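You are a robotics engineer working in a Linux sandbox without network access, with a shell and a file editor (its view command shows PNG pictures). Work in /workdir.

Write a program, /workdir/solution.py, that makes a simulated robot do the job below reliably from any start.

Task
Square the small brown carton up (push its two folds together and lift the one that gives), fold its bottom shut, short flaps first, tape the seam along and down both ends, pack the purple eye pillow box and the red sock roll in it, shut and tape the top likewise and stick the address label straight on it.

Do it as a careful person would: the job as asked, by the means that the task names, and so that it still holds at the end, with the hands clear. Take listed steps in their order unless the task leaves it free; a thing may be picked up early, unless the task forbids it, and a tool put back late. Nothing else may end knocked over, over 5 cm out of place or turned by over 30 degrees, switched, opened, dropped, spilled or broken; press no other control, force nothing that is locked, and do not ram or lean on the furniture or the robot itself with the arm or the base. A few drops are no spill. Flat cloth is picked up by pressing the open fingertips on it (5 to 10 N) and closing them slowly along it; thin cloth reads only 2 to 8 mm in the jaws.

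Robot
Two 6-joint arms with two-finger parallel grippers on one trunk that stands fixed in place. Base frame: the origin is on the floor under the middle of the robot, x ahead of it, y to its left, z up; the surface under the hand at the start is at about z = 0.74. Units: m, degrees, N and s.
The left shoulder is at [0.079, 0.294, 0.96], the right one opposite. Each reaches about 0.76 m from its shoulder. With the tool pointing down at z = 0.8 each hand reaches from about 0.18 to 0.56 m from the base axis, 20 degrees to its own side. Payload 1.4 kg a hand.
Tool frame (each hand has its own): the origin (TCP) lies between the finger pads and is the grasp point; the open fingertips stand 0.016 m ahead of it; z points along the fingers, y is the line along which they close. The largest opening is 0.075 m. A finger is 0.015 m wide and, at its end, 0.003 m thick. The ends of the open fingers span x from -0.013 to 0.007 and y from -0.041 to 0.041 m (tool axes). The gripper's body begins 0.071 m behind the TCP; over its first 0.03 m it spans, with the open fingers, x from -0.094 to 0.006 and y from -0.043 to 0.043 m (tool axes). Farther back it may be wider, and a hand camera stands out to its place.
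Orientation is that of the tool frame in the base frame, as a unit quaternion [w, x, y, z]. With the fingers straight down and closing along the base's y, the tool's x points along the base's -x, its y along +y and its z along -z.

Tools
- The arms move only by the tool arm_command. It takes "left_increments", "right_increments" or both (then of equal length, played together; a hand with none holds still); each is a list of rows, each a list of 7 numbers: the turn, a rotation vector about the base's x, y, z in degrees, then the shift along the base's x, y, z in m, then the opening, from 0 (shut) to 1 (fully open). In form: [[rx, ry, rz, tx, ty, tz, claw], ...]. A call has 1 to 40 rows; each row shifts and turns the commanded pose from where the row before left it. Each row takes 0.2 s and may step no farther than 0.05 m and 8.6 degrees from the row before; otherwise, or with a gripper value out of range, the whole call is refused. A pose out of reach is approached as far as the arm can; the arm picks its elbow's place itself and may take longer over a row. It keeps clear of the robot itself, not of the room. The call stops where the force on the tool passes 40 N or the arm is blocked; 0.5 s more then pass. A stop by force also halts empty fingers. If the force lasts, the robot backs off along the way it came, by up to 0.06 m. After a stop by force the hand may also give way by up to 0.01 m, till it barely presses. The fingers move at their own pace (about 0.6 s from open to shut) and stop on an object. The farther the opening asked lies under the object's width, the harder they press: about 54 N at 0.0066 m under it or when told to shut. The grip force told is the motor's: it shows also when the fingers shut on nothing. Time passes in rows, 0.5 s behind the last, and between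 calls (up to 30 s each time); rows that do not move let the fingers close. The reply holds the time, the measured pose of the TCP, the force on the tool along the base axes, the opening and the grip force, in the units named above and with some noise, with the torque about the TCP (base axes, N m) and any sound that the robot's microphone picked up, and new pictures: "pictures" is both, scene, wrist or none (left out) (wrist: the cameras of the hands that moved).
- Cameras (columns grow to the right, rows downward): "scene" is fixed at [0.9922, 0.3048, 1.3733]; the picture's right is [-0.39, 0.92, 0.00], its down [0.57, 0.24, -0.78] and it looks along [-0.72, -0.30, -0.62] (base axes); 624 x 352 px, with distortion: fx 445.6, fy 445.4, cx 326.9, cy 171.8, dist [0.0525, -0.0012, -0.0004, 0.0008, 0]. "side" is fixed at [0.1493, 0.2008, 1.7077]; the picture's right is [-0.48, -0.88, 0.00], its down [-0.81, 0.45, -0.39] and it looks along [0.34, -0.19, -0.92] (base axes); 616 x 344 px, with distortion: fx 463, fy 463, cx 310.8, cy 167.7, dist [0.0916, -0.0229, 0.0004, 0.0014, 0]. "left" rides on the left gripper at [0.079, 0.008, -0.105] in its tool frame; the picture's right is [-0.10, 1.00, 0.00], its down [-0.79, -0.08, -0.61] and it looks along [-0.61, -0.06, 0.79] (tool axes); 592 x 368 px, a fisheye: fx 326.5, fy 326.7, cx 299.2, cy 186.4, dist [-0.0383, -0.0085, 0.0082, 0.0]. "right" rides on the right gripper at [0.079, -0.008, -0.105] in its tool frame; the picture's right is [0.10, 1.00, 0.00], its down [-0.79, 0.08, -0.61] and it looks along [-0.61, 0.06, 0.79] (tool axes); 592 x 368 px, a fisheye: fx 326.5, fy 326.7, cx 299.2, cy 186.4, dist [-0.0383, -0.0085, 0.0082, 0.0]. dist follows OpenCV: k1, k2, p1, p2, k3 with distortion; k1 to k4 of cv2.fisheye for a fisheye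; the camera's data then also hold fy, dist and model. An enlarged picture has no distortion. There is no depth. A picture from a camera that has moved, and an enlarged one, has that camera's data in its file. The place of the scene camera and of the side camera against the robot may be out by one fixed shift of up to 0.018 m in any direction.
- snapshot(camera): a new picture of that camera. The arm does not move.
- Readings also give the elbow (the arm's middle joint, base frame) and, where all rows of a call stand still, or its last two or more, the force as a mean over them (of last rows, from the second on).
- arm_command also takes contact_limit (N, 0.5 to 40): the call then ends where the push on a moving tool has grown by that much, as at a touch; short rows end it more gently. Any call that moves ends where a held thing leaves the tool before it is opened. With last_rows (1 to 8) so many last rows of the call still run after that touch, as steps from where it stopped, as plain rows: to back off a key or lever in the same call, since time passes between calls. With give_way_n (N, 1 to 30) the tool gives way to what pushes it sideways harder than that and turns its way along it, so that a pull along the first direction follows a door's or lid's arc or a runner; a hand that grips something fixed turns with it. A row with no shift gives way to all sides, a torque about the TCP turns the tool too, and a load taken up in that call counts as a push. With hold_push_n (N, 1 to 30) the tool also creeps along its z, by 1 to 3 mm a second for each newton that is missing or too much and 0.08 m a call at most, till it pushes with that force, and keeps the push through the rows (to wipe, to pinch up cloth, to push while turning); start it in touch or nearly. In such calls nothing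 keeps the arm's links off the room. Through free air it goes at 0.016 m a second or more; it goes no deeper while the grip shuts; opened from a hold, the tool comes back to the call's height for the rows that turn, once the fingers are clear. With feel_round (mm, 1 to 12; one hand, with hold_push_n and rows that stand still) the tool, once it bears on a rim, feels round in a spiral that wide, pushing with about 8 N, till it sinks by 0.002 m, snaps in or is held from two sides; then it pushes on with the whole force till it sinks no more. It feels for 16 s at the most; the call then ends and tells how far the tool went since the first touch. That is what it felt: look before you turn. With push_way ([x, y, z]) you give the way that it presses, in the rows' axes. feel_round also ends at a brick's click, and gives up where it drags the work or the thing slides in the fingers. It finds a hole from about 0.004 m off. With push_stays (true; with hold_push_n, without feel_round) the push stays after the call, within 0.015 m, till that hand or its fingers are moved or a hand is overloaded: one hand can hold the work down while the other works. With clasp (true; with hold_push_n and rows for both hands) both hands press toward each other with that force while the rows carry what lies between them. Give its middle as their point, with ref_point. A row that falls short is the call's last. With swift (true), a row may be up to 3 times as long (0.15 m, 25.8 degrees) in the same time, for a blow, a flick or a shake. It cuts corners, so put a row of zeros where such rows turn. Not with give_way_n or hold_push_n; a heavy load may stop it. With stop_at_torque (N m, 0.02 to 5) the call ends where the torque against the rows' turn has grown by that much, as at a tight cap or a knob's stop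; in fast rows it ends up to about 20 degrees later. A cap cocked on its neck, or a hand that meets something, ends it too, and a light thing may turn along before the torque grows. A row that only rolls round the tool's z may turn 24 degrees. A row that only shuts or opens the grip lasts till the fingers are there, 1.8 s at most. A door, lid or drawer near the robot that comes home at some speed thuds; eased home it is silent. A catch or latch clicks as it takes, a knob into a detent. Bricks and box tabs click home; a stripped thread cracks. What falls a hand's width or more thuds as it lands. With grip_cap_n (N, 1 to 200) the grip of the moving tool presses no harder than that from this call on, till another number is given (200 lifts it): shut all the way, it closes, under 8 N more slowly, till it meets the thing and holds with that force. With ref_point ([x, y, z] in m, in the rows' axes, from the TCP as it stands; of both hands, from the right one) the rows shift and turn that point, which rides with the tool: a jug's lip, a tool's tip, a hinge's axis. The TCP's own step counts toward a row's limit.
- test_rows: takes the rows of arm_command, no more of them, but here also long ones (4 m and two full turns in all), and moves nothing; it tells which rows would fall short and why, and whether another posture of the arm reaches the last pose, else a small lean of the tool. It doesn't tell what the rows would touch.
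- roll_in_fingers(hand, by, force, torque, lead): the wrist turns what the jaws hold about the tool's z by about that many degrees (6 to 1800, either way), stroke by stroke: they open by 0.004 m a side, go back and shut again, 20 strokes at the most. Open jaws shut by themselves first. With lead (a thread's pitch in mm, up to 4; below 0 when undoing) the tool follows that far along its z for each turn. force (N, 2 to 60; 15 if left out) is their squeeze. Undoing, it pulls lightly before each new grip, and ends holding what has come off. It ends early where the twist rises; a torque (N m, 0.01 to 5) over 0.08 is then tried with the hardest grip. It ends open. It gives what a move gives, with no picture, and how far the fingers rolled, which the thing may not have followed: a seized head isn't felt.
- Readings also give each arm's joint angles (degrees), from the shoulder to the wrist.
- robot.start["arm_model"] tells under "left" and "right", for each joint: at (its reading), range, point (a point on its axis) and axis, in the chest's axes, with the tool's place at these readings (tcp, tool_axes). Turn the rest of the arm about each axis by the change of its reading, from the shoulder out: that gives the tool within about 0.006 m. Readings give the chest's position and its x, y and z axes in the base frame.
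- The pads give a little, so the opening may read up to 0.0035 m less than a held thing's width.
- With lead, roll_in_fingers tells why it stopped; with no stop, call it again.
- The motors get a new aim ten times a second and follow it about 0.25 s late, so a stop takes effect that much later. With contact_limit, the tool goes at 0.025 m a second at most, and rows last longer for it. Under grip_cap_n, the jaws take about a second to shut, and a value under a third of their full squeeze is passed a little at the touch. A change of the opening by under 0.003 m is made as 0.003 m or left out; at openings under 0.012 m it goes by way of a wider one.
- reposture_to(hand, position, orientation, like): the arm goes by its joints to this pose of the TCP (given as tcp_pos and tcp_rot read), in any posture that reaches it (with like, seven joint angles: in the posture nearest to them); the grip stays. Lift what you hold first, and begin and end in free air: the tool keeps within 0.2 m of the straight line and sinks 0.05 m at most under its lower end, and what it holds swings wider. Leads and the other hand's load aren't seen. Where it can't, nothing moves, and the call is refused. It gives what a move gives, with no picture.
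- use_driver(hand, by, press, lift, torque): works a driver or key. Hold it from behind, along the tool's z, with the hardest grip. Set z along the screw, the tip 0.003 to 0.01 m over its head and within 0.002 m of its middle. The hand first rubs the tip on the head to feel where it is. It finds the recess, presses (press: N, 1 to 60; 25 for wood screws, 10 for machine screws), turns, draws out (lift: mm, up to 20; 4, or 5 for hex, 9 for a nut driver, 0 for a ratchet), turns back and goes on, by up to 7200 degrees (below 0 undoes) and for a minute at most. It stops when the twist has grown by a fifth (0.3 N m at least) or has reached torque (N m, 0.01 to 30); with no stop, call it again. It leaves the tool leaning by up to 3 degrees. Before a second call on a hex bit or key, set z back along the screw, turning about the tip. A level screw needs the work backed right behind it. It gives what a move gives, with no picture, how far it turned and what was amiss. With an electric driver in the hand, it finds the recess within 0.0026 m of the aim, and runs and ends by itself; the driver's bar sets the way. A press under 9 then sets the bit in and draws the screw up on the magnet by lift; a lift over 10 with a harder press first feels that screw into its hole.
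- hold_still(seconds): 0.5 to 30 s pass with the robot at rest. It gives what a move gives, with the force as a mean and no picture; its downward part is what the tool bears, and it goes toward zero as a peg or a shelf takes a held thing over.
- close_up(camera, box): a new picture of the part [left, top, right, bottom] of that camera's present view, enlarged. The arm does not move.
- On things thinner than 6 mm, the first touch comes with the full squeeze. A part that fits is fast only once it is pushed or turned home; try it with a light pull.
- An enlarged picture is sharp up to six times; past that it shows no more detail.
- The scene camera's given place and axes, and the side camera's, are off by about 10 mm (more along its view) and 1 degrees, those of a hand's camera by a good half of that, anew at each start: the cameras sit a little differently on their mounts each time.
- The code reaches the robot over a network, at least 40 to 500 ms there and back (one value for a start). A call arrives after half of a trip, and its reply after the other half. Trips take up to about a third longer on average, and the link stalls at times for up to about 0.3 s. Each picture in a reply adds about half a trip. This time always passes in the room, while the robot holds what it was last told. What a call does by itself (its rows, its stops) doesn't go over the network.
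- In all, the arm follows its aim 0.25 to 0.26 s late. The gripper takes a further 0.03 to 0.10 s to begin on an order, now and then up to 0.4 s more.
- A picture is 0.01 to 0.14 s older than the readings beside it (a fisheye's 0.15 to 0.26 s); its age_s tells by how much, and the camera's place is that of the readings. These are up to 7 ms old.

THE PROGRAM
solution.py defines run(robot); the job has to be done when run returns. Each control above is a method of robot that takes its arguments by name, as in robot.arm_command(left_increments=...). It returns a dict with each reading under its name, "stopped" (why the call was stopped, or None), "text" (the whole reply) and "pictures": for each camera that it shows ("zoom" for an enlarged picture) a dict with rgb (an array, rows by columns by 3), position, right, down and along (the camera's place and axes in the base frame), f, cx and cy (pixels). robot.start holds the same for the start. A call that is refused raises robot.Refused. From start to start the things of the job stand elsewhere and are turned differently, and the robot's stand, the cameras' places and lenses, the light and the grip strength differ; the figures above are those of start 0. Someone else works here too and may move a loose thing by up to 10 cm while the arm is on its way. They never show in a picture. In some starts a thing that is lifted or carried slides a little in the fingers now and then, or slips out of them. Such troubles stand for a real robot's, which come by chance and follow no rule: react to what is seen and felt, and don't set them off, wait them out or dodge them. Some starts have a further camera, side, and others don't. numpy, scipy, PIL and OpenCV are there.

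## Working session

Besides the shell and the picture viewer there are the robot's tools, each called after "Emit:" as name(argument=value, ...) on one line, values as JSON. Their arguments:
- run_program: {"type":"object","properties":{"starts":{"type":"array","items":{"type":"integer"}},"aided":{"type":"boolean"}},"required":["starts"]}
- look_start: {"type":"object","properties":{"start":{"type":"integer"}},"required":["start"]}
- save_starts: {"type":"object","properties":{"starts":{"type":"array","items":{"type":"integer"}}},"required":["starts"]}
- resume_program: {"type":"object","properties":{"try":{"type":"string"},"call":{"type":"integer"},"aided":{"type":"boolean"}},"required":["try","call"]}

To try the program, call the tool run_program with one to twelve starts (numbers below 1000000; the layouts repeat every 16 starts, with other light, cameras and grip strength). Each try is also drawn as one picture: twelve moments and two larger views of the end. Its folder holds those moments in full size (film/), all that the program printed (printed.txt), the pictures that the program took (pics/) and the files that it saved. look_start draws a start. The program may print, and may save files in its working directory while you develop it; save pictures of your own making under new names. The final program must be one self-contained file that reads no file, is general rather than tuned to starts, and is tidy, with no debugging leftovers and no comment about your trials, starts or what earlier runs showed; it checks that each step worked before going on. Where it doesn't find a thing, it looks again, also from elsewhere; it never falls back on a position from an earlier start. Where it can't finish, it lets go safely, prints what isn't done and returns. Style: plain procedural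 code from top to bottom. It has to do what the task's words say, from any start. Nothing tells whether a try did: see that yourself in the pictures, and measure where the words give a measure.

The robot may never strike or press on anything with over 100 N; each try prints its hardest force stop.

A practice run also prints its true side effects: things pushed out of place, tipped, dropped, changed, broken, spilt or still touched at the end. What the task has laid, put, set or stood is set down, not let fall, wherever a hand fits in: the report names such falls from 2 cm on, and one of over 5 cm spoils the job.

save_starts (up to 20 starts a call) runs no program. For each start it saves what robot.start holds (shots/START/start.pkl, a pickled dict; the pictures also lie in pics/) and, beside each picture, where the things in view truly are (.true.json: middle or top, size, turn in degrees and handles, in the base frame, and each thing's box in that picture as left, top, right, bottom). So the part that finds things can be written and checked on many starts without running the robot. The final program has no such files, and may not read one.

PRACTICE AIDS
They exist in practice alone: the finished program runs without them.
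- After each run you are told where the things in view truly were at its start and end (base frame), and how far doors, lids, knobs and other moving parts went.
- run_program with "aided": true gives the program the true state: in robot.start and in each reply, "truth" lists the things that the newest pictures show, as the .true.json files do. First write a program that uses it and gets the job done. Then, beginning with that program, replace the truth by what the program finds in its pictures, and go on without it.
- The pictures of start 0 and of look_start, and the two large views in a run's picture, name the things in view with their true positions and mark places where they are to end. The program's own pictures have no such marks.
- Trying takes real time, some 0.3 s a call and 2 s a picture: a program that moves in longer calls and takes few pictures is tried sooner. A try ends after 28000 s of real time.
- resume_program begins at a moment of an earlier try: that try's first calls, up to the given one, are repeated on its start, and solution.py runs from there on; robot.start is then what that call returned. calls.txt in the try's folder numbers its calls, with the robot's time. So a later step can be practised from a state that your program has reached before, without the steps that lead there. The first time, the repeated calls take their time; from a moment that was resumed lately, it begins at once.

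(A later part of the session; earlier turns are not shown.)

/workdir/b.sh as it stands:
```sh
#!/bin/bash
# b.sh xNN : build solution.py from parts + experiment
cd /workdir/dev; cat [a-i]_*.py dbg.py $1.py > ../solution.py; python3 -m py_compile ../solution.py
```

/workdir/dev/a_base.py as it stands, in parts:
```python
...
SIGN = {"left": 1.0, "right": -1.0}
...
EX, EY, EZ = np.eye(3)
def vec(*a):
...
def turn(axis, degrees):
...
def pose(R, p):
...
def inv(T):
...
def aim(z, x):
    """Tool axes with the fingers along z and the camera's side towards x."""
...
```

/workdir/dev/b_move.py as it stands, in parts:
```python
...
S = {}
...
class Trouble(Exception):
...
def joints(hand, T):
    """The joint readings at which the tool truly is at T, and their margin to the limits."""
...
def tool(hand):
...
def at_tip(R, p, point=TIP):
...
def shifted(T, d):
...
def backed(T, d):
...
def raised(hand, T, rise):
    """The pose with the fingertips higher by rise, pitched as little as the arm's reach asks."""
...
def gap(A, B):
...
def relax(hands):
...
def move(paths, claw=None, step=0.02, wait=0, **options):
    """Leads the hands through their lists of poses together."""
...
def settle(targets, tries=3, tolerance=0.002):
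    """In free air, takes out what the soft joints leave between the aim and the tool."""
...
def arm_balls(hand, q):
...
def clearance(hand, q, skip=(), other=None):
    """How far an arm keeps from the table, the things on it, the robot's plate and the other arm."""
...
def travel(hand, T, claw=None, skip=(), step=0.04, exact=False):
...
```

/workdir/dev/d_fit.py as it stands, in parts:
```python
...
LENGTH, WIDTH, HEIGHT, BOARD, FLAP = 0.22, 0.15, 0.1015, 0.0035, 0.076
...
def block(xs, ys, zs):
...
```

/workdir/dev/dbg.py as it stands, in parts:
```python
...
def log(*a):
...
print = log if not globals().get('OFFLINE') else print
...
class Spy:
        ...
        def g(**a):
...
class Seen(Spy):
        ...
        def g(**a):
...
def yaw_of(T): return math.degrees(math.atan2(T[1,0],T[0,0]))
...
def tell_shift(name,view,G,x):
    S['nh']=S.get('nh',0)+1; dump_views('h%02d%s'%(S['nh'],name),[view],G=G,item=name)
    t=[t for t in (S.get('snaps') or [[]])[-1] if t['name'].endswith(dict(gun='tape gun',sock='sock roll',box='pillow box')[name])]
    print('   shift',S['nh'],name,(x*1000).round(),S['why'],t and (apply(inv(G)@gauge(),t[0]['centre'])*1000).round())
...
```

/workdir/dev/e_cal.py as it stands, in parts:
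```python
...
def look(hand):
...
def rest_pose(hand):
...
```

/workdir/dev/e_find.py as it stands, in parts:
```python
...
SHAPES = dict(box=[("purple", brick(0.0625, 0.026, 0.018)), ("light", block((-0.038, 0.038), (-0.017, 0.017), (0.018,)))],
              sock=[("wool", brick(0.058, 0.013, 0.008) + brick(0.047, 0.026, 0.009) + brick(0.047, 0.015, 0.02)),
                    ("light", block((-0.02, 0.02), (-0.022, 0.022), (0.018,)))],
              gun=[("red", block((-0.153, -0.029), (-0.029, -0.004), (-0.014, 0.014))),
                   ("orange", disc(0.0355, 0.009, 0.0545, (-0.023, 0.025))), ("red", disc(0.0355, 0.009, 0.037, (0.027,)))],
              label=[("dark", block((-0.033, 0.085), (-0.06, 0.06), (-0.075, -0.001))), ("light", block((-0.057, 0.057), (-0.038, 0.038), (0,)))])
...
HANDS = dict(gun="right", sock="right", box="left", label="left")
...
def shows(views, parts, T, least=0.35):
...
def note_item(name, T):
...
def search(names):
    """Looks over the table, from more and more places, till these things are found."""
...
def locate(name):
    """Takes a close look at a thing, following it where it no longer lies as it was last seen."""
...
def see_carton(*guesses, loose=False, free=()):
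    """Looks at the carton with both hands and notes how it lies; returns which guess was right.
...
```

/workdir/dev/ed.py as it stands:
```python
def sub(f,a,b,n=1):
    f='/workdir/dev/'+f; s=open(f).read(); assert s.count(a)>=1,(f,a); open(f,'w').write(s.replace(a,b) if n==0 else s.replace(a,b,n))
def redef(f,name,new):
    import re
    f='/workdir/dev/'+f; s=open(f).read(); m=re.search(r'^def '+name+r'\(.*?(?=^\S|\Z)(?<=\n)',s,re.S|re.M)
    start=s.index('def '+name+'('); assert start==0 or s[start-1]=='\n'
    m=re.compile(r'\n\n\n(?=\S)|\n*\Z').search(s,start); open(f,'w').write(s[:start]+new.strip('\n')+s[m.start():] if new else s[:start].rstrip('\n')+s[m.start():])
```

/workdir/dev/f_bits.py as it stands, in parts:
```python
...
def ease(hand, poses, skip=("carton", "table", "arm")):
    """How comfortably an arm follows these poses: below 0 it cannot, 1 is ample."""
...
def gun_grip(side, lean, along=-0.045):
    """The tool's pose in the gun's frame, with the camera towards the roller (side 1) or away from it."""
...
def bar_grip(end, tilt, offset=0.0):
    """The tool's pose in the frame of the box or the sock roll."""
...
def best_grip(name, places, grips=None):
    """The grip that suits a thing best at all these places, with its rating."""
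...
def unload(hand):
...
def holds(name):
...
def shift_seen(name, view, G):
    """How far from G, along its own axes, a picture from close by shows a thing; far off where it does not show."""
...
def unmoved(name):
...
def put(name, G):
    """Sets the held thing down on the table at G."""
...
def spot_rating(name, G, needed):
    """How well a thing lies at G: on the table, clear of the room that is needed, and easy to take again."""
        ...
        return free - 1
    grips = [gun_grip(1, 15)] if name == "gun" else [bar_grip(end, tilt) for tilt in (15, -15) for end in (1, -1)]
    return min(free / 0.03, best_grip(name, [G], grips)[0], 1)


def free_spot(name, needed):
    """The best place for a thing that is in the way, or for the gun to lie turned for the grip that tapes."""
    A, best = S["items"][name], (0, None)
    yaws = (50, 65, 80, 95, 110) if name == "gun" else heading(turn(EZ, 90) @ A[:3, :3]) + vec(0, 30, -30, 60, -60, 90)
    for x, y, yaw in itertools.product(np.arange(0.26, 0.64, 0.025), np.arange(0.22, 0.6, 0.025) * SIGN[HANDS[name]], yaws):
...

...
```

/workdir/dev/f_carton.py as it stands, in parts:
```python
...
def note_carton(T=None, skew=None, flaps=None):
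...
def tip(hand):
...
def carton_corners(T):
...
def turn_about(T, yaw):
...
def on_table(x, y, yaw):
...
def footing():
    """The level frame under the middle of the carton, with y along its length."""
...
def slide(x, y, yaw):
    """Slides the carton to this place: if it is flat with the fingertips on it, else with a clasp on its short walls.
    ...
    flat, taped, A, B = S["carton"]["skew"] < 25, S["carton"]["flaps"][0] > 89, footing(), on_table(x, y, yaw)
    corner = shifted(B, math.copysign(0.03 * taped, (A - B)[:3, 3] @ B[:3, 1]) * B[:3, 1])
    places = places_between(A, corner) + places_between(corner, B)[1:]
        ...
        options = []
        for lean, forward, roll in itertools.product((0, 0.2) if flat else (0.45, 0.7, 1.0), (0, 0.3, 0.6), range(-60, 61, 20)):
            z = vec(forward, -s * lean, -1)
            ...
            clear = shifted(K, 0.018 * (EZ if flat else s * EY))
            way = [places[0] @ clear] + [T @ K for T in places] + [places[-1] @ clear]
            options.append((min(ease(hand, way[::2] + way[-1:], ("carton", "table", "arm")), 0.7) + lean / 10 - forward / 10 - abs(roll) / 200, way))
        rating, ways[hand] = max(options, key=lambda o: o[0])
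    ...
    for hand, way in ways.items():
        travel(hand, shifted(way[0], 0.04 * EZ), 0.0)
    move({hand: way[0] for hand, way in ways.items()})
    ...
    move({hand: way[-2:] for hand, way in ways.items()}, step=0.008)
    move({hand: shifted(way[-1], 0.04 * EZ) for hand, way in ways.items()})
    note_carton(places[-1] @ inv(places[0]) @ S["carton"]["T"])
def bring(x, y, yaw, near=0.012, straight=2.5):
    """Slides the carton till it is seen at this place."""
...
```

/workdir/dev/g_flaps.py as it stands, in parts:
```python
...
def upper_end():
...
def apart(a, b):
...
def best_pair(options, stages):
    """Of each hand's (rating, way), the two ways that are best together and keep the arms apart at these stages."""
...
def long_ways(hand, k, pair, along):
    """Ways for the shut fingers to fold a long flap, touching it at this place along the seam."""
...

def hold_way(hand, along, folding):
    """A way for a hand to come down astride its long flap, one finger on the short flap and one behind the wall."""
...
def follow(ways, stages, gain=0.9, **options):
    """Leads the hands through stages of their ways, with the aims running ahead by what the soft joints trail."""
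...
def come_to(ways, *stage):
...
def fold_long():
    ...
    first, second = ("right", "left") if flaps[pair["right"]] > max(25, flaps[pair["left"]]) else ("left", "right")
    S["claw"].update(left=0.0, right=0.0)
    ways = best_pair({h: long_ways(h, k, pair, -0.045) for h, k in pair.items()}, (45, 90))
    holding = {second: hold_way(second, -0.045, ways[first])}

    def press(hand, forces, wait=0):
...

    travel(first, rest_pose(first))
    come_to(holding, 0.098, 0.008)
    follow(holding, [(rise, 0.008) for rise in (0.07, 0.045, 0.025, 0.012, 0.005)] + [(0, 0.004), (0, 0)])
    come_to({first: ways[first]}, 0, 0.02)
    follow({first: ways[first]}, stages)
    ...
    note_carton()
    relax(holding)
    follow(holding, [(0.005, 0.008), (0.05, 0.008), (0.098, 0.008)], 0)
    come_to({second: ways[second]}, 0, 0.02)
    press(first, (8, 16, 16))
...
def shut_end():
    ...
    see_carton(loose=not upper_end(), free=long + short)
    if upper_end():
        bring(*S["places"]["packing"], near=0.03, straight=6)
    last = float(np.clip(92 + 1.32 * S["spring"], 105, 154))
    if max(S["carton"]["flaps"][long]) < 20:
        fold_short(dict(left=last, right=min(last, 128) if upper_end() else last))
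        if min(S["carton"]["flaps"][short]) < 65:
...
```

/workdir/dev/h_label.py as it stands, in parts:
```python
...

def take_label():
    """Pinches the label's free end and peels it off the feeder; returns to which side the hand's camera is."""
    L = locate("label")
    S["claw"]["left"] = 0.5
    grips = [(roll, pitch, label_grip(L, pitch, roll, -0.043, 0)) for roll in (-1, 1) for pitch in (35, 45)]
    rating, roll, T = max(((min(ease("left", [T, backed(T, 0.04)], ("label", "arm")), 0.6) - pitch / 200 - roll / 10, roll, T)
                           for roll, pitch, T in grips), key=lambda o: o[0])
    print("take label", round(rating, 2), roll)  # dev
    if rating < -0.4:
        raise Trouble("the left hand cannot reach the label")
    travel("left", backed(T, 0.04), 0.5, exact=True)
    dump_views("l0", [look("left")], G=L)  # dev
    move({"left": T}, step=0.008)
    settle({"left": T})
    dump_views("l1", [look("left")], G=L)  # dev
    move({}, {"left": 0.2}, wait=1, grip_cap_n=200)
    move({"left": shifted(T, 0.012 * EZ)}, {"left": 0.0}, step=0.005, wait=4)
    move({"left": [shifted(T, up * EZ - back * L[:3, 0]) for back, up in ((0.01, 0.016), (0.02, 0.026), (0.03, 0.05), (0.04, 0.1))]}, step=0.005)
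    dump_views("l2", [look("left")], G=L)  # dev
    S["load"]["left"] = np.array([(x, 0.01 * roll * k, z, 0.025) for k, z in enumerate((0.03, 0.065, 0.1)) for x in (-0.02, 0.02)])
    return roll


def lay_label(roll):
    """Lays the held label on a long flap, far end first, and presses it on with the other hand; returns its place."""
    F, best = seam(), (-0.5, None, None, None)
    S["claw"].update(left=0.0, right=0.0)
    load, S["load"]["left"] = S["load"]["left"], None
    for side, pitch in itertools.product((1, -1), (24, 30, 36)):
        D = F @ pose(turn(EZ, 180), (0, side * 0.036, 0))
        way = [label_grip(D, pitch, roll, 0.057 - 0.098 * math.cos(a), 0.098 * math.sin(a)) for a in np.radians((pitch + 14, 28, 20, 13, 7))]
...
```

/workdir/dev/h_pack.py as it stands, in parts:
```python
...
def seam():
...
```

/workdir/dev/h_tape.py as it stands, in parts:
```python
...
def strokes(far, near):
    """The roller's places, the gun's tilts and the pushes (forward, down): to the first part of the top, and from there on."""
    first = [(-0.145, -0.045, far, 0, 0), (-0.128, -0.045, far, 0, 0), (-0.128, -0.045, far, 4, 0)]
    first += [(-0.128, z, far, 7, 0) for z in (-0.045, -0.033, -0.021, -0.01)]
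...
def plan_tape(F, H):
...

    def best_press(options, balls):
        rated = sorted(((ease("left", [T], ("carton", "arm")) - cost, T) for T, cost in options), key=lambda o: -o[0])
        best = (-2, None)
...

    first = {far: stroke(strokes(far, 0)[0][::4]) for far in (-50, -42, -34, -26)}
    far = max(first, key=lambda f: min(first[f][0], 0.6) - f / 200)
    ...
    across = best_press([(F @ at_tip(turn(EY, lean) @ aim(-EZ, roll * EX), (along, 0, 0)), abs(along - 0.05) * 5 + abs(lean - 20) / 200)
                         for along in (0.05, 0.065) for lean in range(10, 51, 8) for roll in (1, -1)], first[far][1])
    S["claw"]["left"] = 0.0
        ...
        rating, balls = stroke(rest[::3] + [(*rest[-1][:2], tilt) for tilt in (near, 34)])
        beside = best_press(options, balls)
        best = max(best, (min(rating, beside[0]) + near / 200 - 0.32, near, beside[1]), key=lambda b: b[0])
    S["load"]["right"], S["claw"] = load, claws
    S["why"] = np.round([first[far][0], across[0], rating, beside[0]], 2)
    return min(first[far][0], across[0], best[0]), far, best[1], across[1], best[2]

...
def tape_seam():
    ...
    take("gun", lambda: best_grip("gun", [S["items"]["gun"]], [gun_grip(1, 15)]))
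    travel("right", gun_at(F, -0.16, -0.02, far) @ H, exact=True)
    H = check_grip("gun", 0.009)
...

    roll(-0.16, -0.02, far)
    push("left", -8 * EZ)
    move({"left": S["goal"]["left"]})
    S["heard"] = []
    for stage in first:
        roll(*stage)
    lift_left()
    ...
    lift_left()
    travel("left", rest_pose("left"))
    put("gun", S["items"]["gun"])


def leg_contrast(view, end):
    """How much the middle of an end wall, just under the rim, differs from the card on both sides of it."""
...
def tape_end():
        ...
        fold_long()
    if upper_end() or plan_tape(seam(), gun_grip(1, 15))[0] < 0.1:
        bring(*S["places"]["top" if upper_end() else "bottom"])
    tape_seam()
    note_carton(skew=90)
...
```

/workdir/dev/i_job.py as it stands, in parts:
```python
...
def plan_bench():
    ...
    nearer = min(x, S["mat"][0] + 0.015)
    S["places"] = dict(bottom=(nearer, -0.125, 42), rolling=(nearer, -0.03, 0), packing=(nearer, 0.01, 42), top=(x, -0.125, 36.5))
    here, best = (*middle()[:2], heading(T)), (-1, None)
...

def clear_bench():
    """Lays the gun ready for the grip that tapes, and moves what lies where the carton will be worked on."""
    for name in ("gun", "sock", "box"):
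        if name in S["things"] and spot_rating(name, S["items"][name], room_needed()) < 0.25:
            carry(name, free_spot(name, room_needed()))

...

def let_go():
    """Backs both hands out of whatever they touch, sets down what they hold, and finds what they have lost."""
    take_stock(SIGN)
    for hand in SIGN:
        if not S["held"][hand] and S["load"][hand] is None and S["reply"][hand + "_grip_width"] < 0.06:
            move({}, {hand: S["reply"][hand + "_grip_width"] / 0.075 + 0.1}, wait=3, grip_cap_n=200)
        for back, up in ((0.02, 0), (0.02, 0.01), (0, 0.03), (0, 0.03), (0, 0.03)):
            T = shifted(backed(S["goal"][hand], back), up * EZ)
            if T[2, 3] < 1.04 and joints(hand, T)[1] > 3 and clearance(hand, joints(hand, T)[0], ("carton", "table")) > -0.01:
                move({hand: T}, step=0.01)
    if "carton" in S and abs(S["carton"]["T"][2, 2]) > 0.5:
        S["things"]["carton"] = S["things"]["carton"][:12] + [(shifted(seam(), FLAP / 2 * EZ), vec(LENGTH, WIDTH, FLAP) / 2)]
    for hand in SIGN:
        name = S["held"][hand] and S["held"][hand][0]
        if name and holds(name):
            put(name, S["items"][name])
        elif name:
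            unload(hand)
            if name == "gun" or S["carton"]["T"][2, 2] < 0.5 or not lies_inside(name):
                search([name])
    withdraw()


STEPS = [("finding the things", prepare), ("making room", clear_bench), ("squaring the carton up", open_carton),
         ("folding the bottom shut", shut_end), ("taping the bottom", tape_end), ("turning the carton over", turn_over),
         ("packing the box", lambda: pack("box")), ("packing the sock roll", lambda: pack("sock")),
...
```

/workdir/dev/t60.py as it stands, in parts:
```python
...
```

```bash
cd /workdir/dev; python3 - <<'E'
from ed import *
redef('g_flaps.py','hold_way','''
def hold_way(along, folding):
    """A way for the right hand to come down astride its long flap, one finger on a short flap and one behind the wall."""
    F, best = seam(), (-0.3, None)
    left = np.vstack([arm_balls("left", joints("left", folding(a)[0])[0]) for a in (0, 45, 90)])
    for roll, lean, ahead in itertools.product((1, -1), (2, 6, 10, 14), (5, 0, -5)):
        def way(rise, slack=0.0, how=(roll, lean, ahead)):
            R = turn(EX, -how[1]) @ aim(-EZ, how[0] * EX) @ turn(EY, -how[2])
            inner = vec(1.22 * along, WIDTH / 2 + BOARD - 0.044 - slack, rise - 0.005)
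            return F @ at_tip(R, inner, vec(0, how[0] * (0.0225 + slack), 0.016)), (0.045 + 2 * slack) / 0.075
        rating = min(ease("right", [way(rise)[0] for rise in (0, 0.098)], ("carton", "arm")),
                     apart(left, arm_balls("right", joints("right", way(0)[0])[0])) / 0.025, 0.7)
        best = max(best, (rating - lean / 100 + (ahead - 5) / 50, way), key=lambda b: b[0])
    print("  rated hold", round(best[0], 2))  # dev
    if best[1] is None:
        raise Trouble("the right hand cannot hold the carton")
    return best[1]
''')
sub('g_flaps.py','''    S["claw"].update(left=0.0, right=0.0)
    ways = best_pair({h: long_ways(h, k, pair, -0.045) for h, k in pair.items()}, (45, 90))
    holding = {second: hold_way(second, -0.045, ways[first])}
''','''    along = -0.045 if upper_end() else 0.045
    S["claw"].update(left=0.0, right=0.0)
    ways = best_pair({h: long_ways(h, k, pair, along) for h, k in pair.items()}, (45, 90))
    holding = {"right": hold_way(along, ways["left"])} if first == "left" else {}
''')
sub('g_flaps.py','''    travel(first, rest_pose(first))
    come_to(holding, 0.098, 0.008)
    follow(holding, [(rise, 0.008) for rise in (0.07, 0.045, 0.025, 0.012, 0.005)] + [(0, 0.004), (0, 0)])
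''','''    travel("left", rest_pose("left"))
    if holding:
        come_to(holding, 0.098, 0.008)
        follow(holding, [(rise, 0.008) for rise in (0.07, 0.045, 0.025, 0.012, 0.005)] + [(0, 0.004), (0, 0)])
''')
sub('g_flaps.py','''    relax(holding)
    follow(holding, [(0.005, 0.008), (0.05, 0.008), (0.098, 0.008)], 0)
''','''    if holding:
        relax(holding)
        follow(holding, [(0.005, 0.008), (0.05, 0.008), (0.098, 0.008)], 0)
''')
sub('g_flaps.py','''    if upper_end():
        bring(*S["places"]["packing"], near=0.03, straight=6)
''','''    bring(*S["places"]["packing" if upper_end() else "bottom"], near=0.035 if upper_end() else 0.055, straight=8)
''')
sub('g_flaps.py','''    if max(S["carton"]["flaps"][long]) < 20:
''','''    if max(S["carton"]["flaps"][long]) < 20 and min(S["carton"]["flaps"][short]) < 88:
''')
redef('i_job.py','let_go','''
def let_go():
    """Lifts both hands out of whatever they touch, sets down what they hold, and finds what they have lost."""
    relax(SIGN)
    S["goal"] = {hand: tool(hand) for hand in SIGN}
    for hand in SIGN:
        if not S["held"][hand] and S["load"][hand] is None and S["reply"][hand + "_grip_width"] < 0.06:
            move({}, {hand: S["reply"][hand + "_grip_width"] / 0.075 + 0.1}, wait=3, grip_cap_n=200)
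        for back, up in ((0.015, 0.005), (0.015, 0.015)) + ((0, 0.025),) * 6:
            T = raised(hand, backed(S["goal"][hand], back), up)
            if (tip(hand)[2] < (1.01 if "carton" not in S else carton_corners(S["carton"]["T"])[:, 2].max() + 0.08)
                    and joints(hand, T)[1] > 2 and clearance(hand, joints(hand, T)[0], ("carton", "table", *HANDS)) > -0.01):
                move({hand: T}, step=0.01)
    if "carton" in S and abs(S["carton"]["T"][2, 2]) > 0.5:
        S["things"]["carton"][12:] = [(shifted(seam(), FLAP / 2 * EZ), vec(LENGTH, WIDTH, FLAP) / 2)]
    for hand in SIGN:
        name = S["held"][hand] and S["held"][hand][0]
        if name and holds(name):
            put(name, S["items"][name])
        elif name:
            unload(hand)
            if name == "gun" or S["carton"]["T"][2, 2] < 0.5 or not lies_inside(name):
                search([name])
    withdraw()
''')
sub('h_tape.py','''    first = [(-0.145, -0.045, far, 0, 0),''','''    first = [(-0.16, -0.02, far, 0, 0), (-0.145, -0.045, far, 0, 0),''')
sub('h_tape.py','''stroke(strokes(far, 0)[0][::4]) for far''','''stroke(strokes(far, 0)[0][:2] + strokes(far, 0)[0][5::4]) for far''')
sub('h_tape.py','''ease("left", [T], ("carton", "arm")) - cost, T) for T, cost in options)''','''ease("left", [T, shifted(T, rise * EZ)], ("carton", "arm")) - cost, T) for T, cost in options)''')
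sub('h_tape.py','def best_press(options, balls):','def best_press(options, balls, rise):')
sub('h_tape.py','''for roll in (1, -1)], first[far][1])''','''for roll in (1, -1)], first[far][1], 0.075)''')
sub('h_tape.py','''beside = best_press(options, balls)''','''beside = best_press(options, balls, 0.04)''')
sub('h_tape.py','''    S["why"] = np.round([first[far][0], across[0], rating, beside[0]], 2)
''','''    S["why"] = np.round([first[far][0], across[0], rating, beside[0]], 2)  # dev
''')
sub('h_tape.py','''    travel("right", gun_at(F, -0.16, -0.02, far) @ H, exact=True)''','''    travel("right", gun_at(F, *first[0][:3]) @ H, exact=True)''')
sub('h_tape.py','''    roll(-0.16, -0.02, far)
''','''    roll(*first[0])
''')
sub('h_tape.py','''    for stage in first:
''','''    for stage in first[1:]:
''')
E
cat > t63.py <<'E'
from t60 import *
import builtins,time
state('093_start55/trouble6'); G=S['items']['gun']; print(G[:3,3],yaw_of(G))
for x,y in ((0.54,-0.462),(0.52,-0.44),(0.5,-0.42),(0.46,-0.47)):
  print(x,y,[(yaw,round(joints('right',pose(turn(EZ,yaw),(x,y,G[2,3]))@gun_grip(1,15))[1]),round(joints('right',backed(pose(turn(EZ,yaw),(x,y,G[2,3]))@gun_grip(1,15),0.07))[1]),round(best_grip('gun',[pose(turn(EZ,yaw),(x,y,G[2,3]))],[gun_grip(1,15)])[0],1),round(best_grip('gun',[pose(turn(EZ,yaw),(x,y,G[2,3]))])[0],1)) for yaw in (30,40,50,62,75,90)])
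print(joints('right',G@gun_grip(1,15))[0].round(), S['things'].keys())
for p in ('093_start55/shut1','093_start48/shut2'):
  for yaw in (32,37,42,47):
    row=[]
    for x,y in ((0.41,-0.08),(0.425,-0.125),(0.46,-0.125),(0.47,-0.15),(0.44,-0.16),(0.46,-0.08)):
        state(p); note_carton(on_table(x,y,yaw)@inv(footing())@S['carton']['T']); t=time.time(); r=plan_tape(seam(),gun_grip(1,15)); row.append('%5.2f/%d/%d'%r[:3])
    print(p[-5:],yaw,*row,round(time.time()-t,1))
E
python3 t63.py | sed 's/np.float64//g'
```

```text
[ 0.5425 -0.4625  0.769 ] 61.87500000000001
0.54 -0.462 [(30, -2, 0, (-1.3), (0.3)), (40, 9, 11, (0.0), (0.4)), (50, 19, 21, (0.6), (0.6)), (62, 21, 7, (0.1), (0.2)), (75, -24, -38, -3.1, -1.8), (90, -57, -75, -4.9, -2.2)]
0.52 -0.44 [(30, -4, -1, (-1.4), (-0.0)), (40, 8, 10, (-0.8), (-0.2)), (50, 18, 20, (-0.8), (-0.3)), (62, 30, 20, (-0.2), (-0.2)), (75, 17, -9, -1.7, (0.3)), (90, -29, -46, -3.5, (0.3))]
0.5 -0.42 [(30, -5, -2, (-1.4), (-0.1)), (40, 7, 9, (-0.8), (-0.3)), (50, 17, 20, (-0.8), (-0.4)), (62, 29, 27, (-0.8), (-0.4)), (75, 27, 14, (-0.8), (-0.3)), (90, 10, -19, -2.2, (-0.1))]
0.46 -0.47 [(30, 5, 8, (-0.9), (-0.6)), (40, 16, 18, (-0.8), (-0.5)), (50, 26, 29, (-0.6), (-0.4)), (62, 37, 24, (-0.6), (-0.4)), (75, 26, 13, (-0.3), (-0.3)), (90, 12, -15, -2.0, (-0.1))]
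[-34.  75.  40.  67.  74.  87.] dict_keys(['leaflet', 'clutter', 'carton', 'label', 'box', 'sock', 'gun'])
shut1 32 -0.12/-50/52 -0.18/-50/64 -0.21/-50/64 -0.79/-50/64 -0.09/-50/52 -0.59/-50/64 0.2
shut1 37  0.15/-50/52  0.31/-50/64  0.14/-50/64  0.25/-34/52  0.31/-42/64 -0.14/-50/58 0.2
shut1 42  0.58/-50/52  0.68/-42/58  0.49/-34/64  0.32/-26/64  0.70/-34/64  0.28/-42/64 0.3
shut1 47  0.17/-50/52  0.73/-34/52  0.21/-26/64 -2.23/-26/64  0.37/-26/58  0.71/-26/64 0.3
shut2 32  0.22/-50/58  0.59/-50/64  0.25/-50/64  0.04/-50/64  0.53/-50/64  0.06/-26/64 0.2
shut2 37  0.65/-50/52  0.65/-50/52  0.69/-34/64  0.49/-50/64  0.65/-50/64 -0.04/-26/64 0.3
shut2 42  0.52/-34/52  0.63/-42/52 -0.12/-26/64  0.26/-26/64  0.69/-42/58 -0.91/-26/64 0.3
shut2 47  0.24/-26/52  0.12/-26/52 -1.19/-26/58 -0.72/-26/58  0.69/-26/52 -1.74/-50/58 0.3
```

```bash
cd /workdir/dev; python3 - <<'E'
from ed import *
redef('f_carton.py','bring','''
def bring(x, y, yaw, near=0.012, straight=2.5, suits=lambda: False):
    """Slides the carton till it is seen at this place, or at one that suits as well."""
    for _ in range(3):
        far, turned = gap(footing(), on_table(x, y, yaw))
        if far < near and turned < straight or suits():
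            return
        before = S["carton"]["T"]
        slide(x, y, yaw)
        see_carton(S["carton"]["T"], before, loose=S["carton"]["skew"] > 25 and S["carton"]["flaps"][0] < 89)
''')
sub('f_carton.py','math.copysign(0.03 * taped,','math.copysign(0.03 * (not flat),')
sub('f_carton.py','(0.45, 0.7, 1.0), (0, 0.3, 0.6)','(0.25, 0.45, 0.7, 1.0), (0, 0.3, 0.6)')
sub('f_carton.py','''            way = [places[0] @ clear] + [T @ K for T in places] + [places[-1] @ clear]
''','''            way = [places[0] @ clear] + [T @ K for T in places] + [places[-1] @ clear]
''')
sub('f_carton.py','''travel(hand, shifted(way[0], 0.04 * EZ), 0.0)''','''travel(hand, raised(hand, way[0], 0.04), 0.0)''')
sub('f_carton.py','''move({hand: shifted(way[-1], 0.04 * EZ) for hand, way in ways.items()})''','''move({hand: raised(hand, way[-1], 0.04) for hand, way in ways.items()})''')
sub('h_tape.py','''    if upper_end() or plan_tape(seam(), gun_grip(1, 15))[0] < 0.1:
        bring(*S["places"]["top" if upper_end() else "bottom"])
''','''    clear_bench()
    bring(*S["places"]["top" if upper_end() else "bottom"], suits=lambda: plan_tape(seam(), gun_grip(1, 15))[0] > 0.22)
''')
sub('i_job.py','top=(x, -0.125, 36.5)','top=(x, -0.135, 39)')
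sub('f_bits.py','''    grips = [gun_grip(1, 15)] if name == "gun" else [bar_grip(end, tilt) for tilt in (15, -15) for end in (1, -1)]
    return min(free / 0.03, best_grip(name, [G], grips)[0], 1)''','''    if name == "gun":
        return min(free / 0.03, best_grip(name, [turn_about(G, -9), turn_about(G, 9)], [gun_grip(1, 15)])[0] + 0.15, 1)
    return min(free / 0.03, best_grip(name, [G], [bar_grip(end, tilt) for tilt in (15, -15) for end in (1, -1)])[0], 1)''')
sub('f_bits.py','yaws = (50, 65, 80, 95, 110) if','yaws = range(48, 113, 8) if')
sub('i_job.py','''def clear_bench():
    """Lays the gun ready for the grip that tapes, and moves what lies where the carton will be worked on."""
    for name in ("gun", "sock", "box"):
        if name in S["things"] and spot_rating(name, S["items"][name], room_needed()) < 0.25:
''','''def clear_bench(least=0.25):
    """Lays the gun ready for the grip that tapes, and moves what lies where the carton will be worked on."""
    for name in ("gun", "sock", "box"):
        if name in S["things"] and spot_rating(name, S["items"][name], room_needed()) < least:
''')
sub('h_tape.py','    clear_bench()\n','    clear_bench(-0.1)\n')
E
cat > t64.py <<'E'
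from t60 import *
import glob,time
for p in sorted(glob.glob('/workdir/runs/073_start*/surveyed.pkl')):
    state(p[14:-4]); S.setdefault('held',{h:None for h in SIGN}); g=plan_bench.__globals__; g['print']=lambda *a:None; t=time.time()
    try:
        plan_bench(); s=f"{int(p[23:25])%16} mat {S['mat']} flat {np.round(S['places']['flat'],2)}"
        for name in ('gun','sock','box'):
            r=spot_rating(name,S['items'][name],room_needed())
            if r<0.25:
                G=free_spot(name,room_needed()); c=best_grip(name,[S['items'][name],G])[0]; note_item(name,G); s+=f" | {name} {G[:2,3].round(3)} {yaw_of(G):.0f} r {spot_rating(name,G,room_needed()):.2f} c {c:.2f}"
        print(s,round(time.time()-t))
    except Trouble as e: print(s,e)
E
python3 t64.py
```

```text
0 mat [ 0.44 -0.06] flat [ 0.44 -0.05 20.  ] | gun [ 0.46 -0.47] 48 r 0.91 c 1.03 3
1 mat [ 0.504 -0.06 ] flat [ 0.48 -0.05 20.  ] | gun [ 0.485 -0.495] 48 r 0.93 c 1.02 | sock [ 0.435 -0.32 ] 9 r 0.44 c 0.12 | box [0.385 0.32 ] 84 r 0.83 c 1.03 3
2 mat [0.448 0.092] flat [ 0.42 -0.05 20.  ] | gun [ 0.485 -0.47 ] 48 r 0.84 c 1.03 | sock [ 0.385 -0.32 ] 2 r 0.48 c 0.24 4
3 mat [0.44  0.044] flat [ 0.42 -0.05 10.  ] | gun [ 0.46 -0.47] 48 r 0.80 c 1.03 | sock [ 0.335 -0.32 ] -6 r 1.00 c 1.01 | box [0.335 0.37 ] 45 r 1.00 c 1.03 3
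5 mat [ 0.544 -0.004] flat [ 0.48 -0.05 20.  ] | gun [ 0.485 -0.495] 48 r 0.81 c 1.02 | sock [ 0.385 -0.345] -78 r 0.58 c 1.02 | box [0.385 0.32 ] 90 r 0.77 c 0.95 3
6 mat [ 0.436 -0.004] flat [ 0.41 -0.05 10.  ] | gun [ 0.435 -0.47 ] 48 r 0.89 c 1.03 | sock [ 0.335 -0.32 ] -14 r 1.00 c 1.03 2
7 mat [0.544 0.084] flat [ 0.48 -0.05 20.  ] | gun [ 0.46  -0.495] 48 r 0.85 c 1.03 | sock [ 0.385 -0.345] -82 r 0.67 c 1.01 2
9 mat [0.436 0.088] flat [ 0.41 -0.05 10.  ] | gun [ 0.435 -0.47 ] 48 r 0.82 c 1.04 | sock [ 0.335 -0.32 ] -12 r 1.00 c 0.62 2
11 mat [ 0.492 -0.012] flat [ 0.47 -0.05 20.  ] | gun [ 0.485 -0.495] 48 r 0.89 c 1.03 | sock [ 0.41 -0.32] 4 r 0.43 c 0.13 | box [0.36 0.32] -65 r 0.81 c 1.03 4
12 mat [0.5  0.08] flat [ 0.51  0.05 19.95] | gun [ 0.485 -0.395] 56 r 0.80 c 1.04 | sock [ 0.36  -0.295] -62 r 0.83 c 1.03 | box [0.585 0.32 ] -27 r 0.82 c 0.63 2
13 mat [ 0.452 -0.06 ] flat [ 0.43 -0.03 20.57] | gun [ 0.485 -0.495] 48 r 0.89 c 1.03 | sock [ 0.335 -0.345] 35 r 0.92 c 1.02 | box [0.31  0.345] 79 r 1.00 c 1.03 2
15 mat [ 0.396 -0.016] flat [ 0.39 -0.13  0.  ] | gun [ 0.385 -0.57 ] 48 r 0.86 c 0.99 | sock [ 0.56 -0.37] 4 r 0.55 c 0.16 9
```

```bash
cd /workdir/dev; cat > t65.py <<'E'
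from t60 import *
ims=[]
for n in range(3):
    (v,),d=views_of(f'/workdir/runs/093_start48/v_l{n}.pkl'); ims.append(overlay(v,SHAPES['label'],d['G']))
    if n<2: g=shift_seen.__globals__; g['tell_shift']=lambda *a:None; print(shift_seen('label',v,d['G']),S['why'])
sheet(ims,3,scale=0.7)
E
python3 t65.py
```

```text
[ 0.0023 -0.0015  0.    ] 0.79/0.84
[ 0.0015 -0.0015  0.    ] 0.80/0.81
```

View /tmp/a.png

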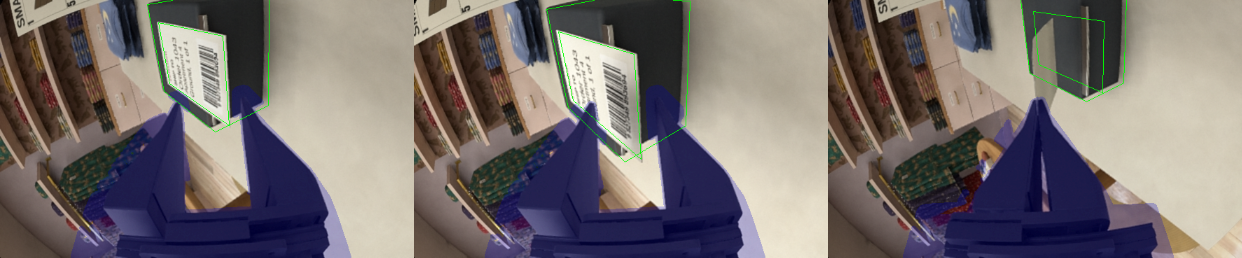

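```bash
cd /workdir/dev; python3 - <<'E'
from ed import *
redef('h_label.py','take_label','''
def take_label():
    """Pinches the label's free end and peels it off the feeder; returns to which side the hand's camera is."""
    for _ in range(4):
        L = locate("label")
        S["claw"]["left"] = 0.5
        grips = [(roll, pitch, label_grip(L, pitch, roll, -0.043, 0)) for roll in (-1, 1) for pitch in (35, 45)]
        rating, roll, T = max(((min(ease("left", [T, backed(T, 0.04)], ("label", "arm")), 0.6) - pitch / 200 - roll / 10, roll, T)
                               for roll, pitch, T in grips), key=lambda o: o[0])
        print("take label", round(rating, 2), roll)  # dev
        if rating < -0.4:
            raise Trouble("the left hand cannot reach the label")
        travel("left", backed(T, 0.04), 0.5, exact=True)
        if not unmoved("label"):
            continue
        move({"left": T}, step=0.008)
        if not unmoved("label"):
            move({"left": backed(T, 0.04)})
            continue
        settle({"left": T})
        move({}, {"left": 0.2}, wait=1, grip_cap_n=200)
        move({"left": shifted(T, 0.012 * EZ)}, {"left": 0.0}, step=0.005, wait=4)
        move({"left": [shifted(T, up * EZ - back * L[:3, 0]) for back, up in ((0.01, 0.016), (0.02, 0.026), (0.03, 0.05), (0.04, 0.1))]}, step=0.005)
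        if shows([look("left")], [("dark", block((-0.02, 0.05), (-0.03, 0.03), (0,)))], L, -0.3):
            print("  label off", S["why"])  # dev
            S["load"]["left"] = np.array([(x, 0.01 * roll * k, z, 0.025) for k, z in enumerate((0.03, 0.065, 0.1)) for x in (-0.02, 0.02)])
            return roll
        print("  label still on", S["why"])  # dev
    raise Trouble("the label does not come off its feeder")
''')
sub('dbg.py',"dict(gun='tape gun',sock='sock roll',box='pillow box')[name])]","dict(gun='tape gun',sock='sock roll',box='pillow box',label='address label')[name])]")
E
cd ..; cat > s.sh <<'E'
#!/bin/bash
# s.sh NNN : one-line summaries + troubles of that run
cd /workdir; for d in runs/$1_start*; do echo "## ${d#runs/} L$((${d##*start} % 16)) $(grep '^== [a-z0-9]* t ' $d/log.txt | tail -1 | cut -d' ' -f2-4)"; grep -E "RETRY|Not done|CRASH|  ! " $d/log.txt | grep -v "heard: snap$" | cut -c1-${W:-150} | head -${N:-8}; done
E
chmod +x s.sh; ./b.sh x50
```

```text
(no output)
```

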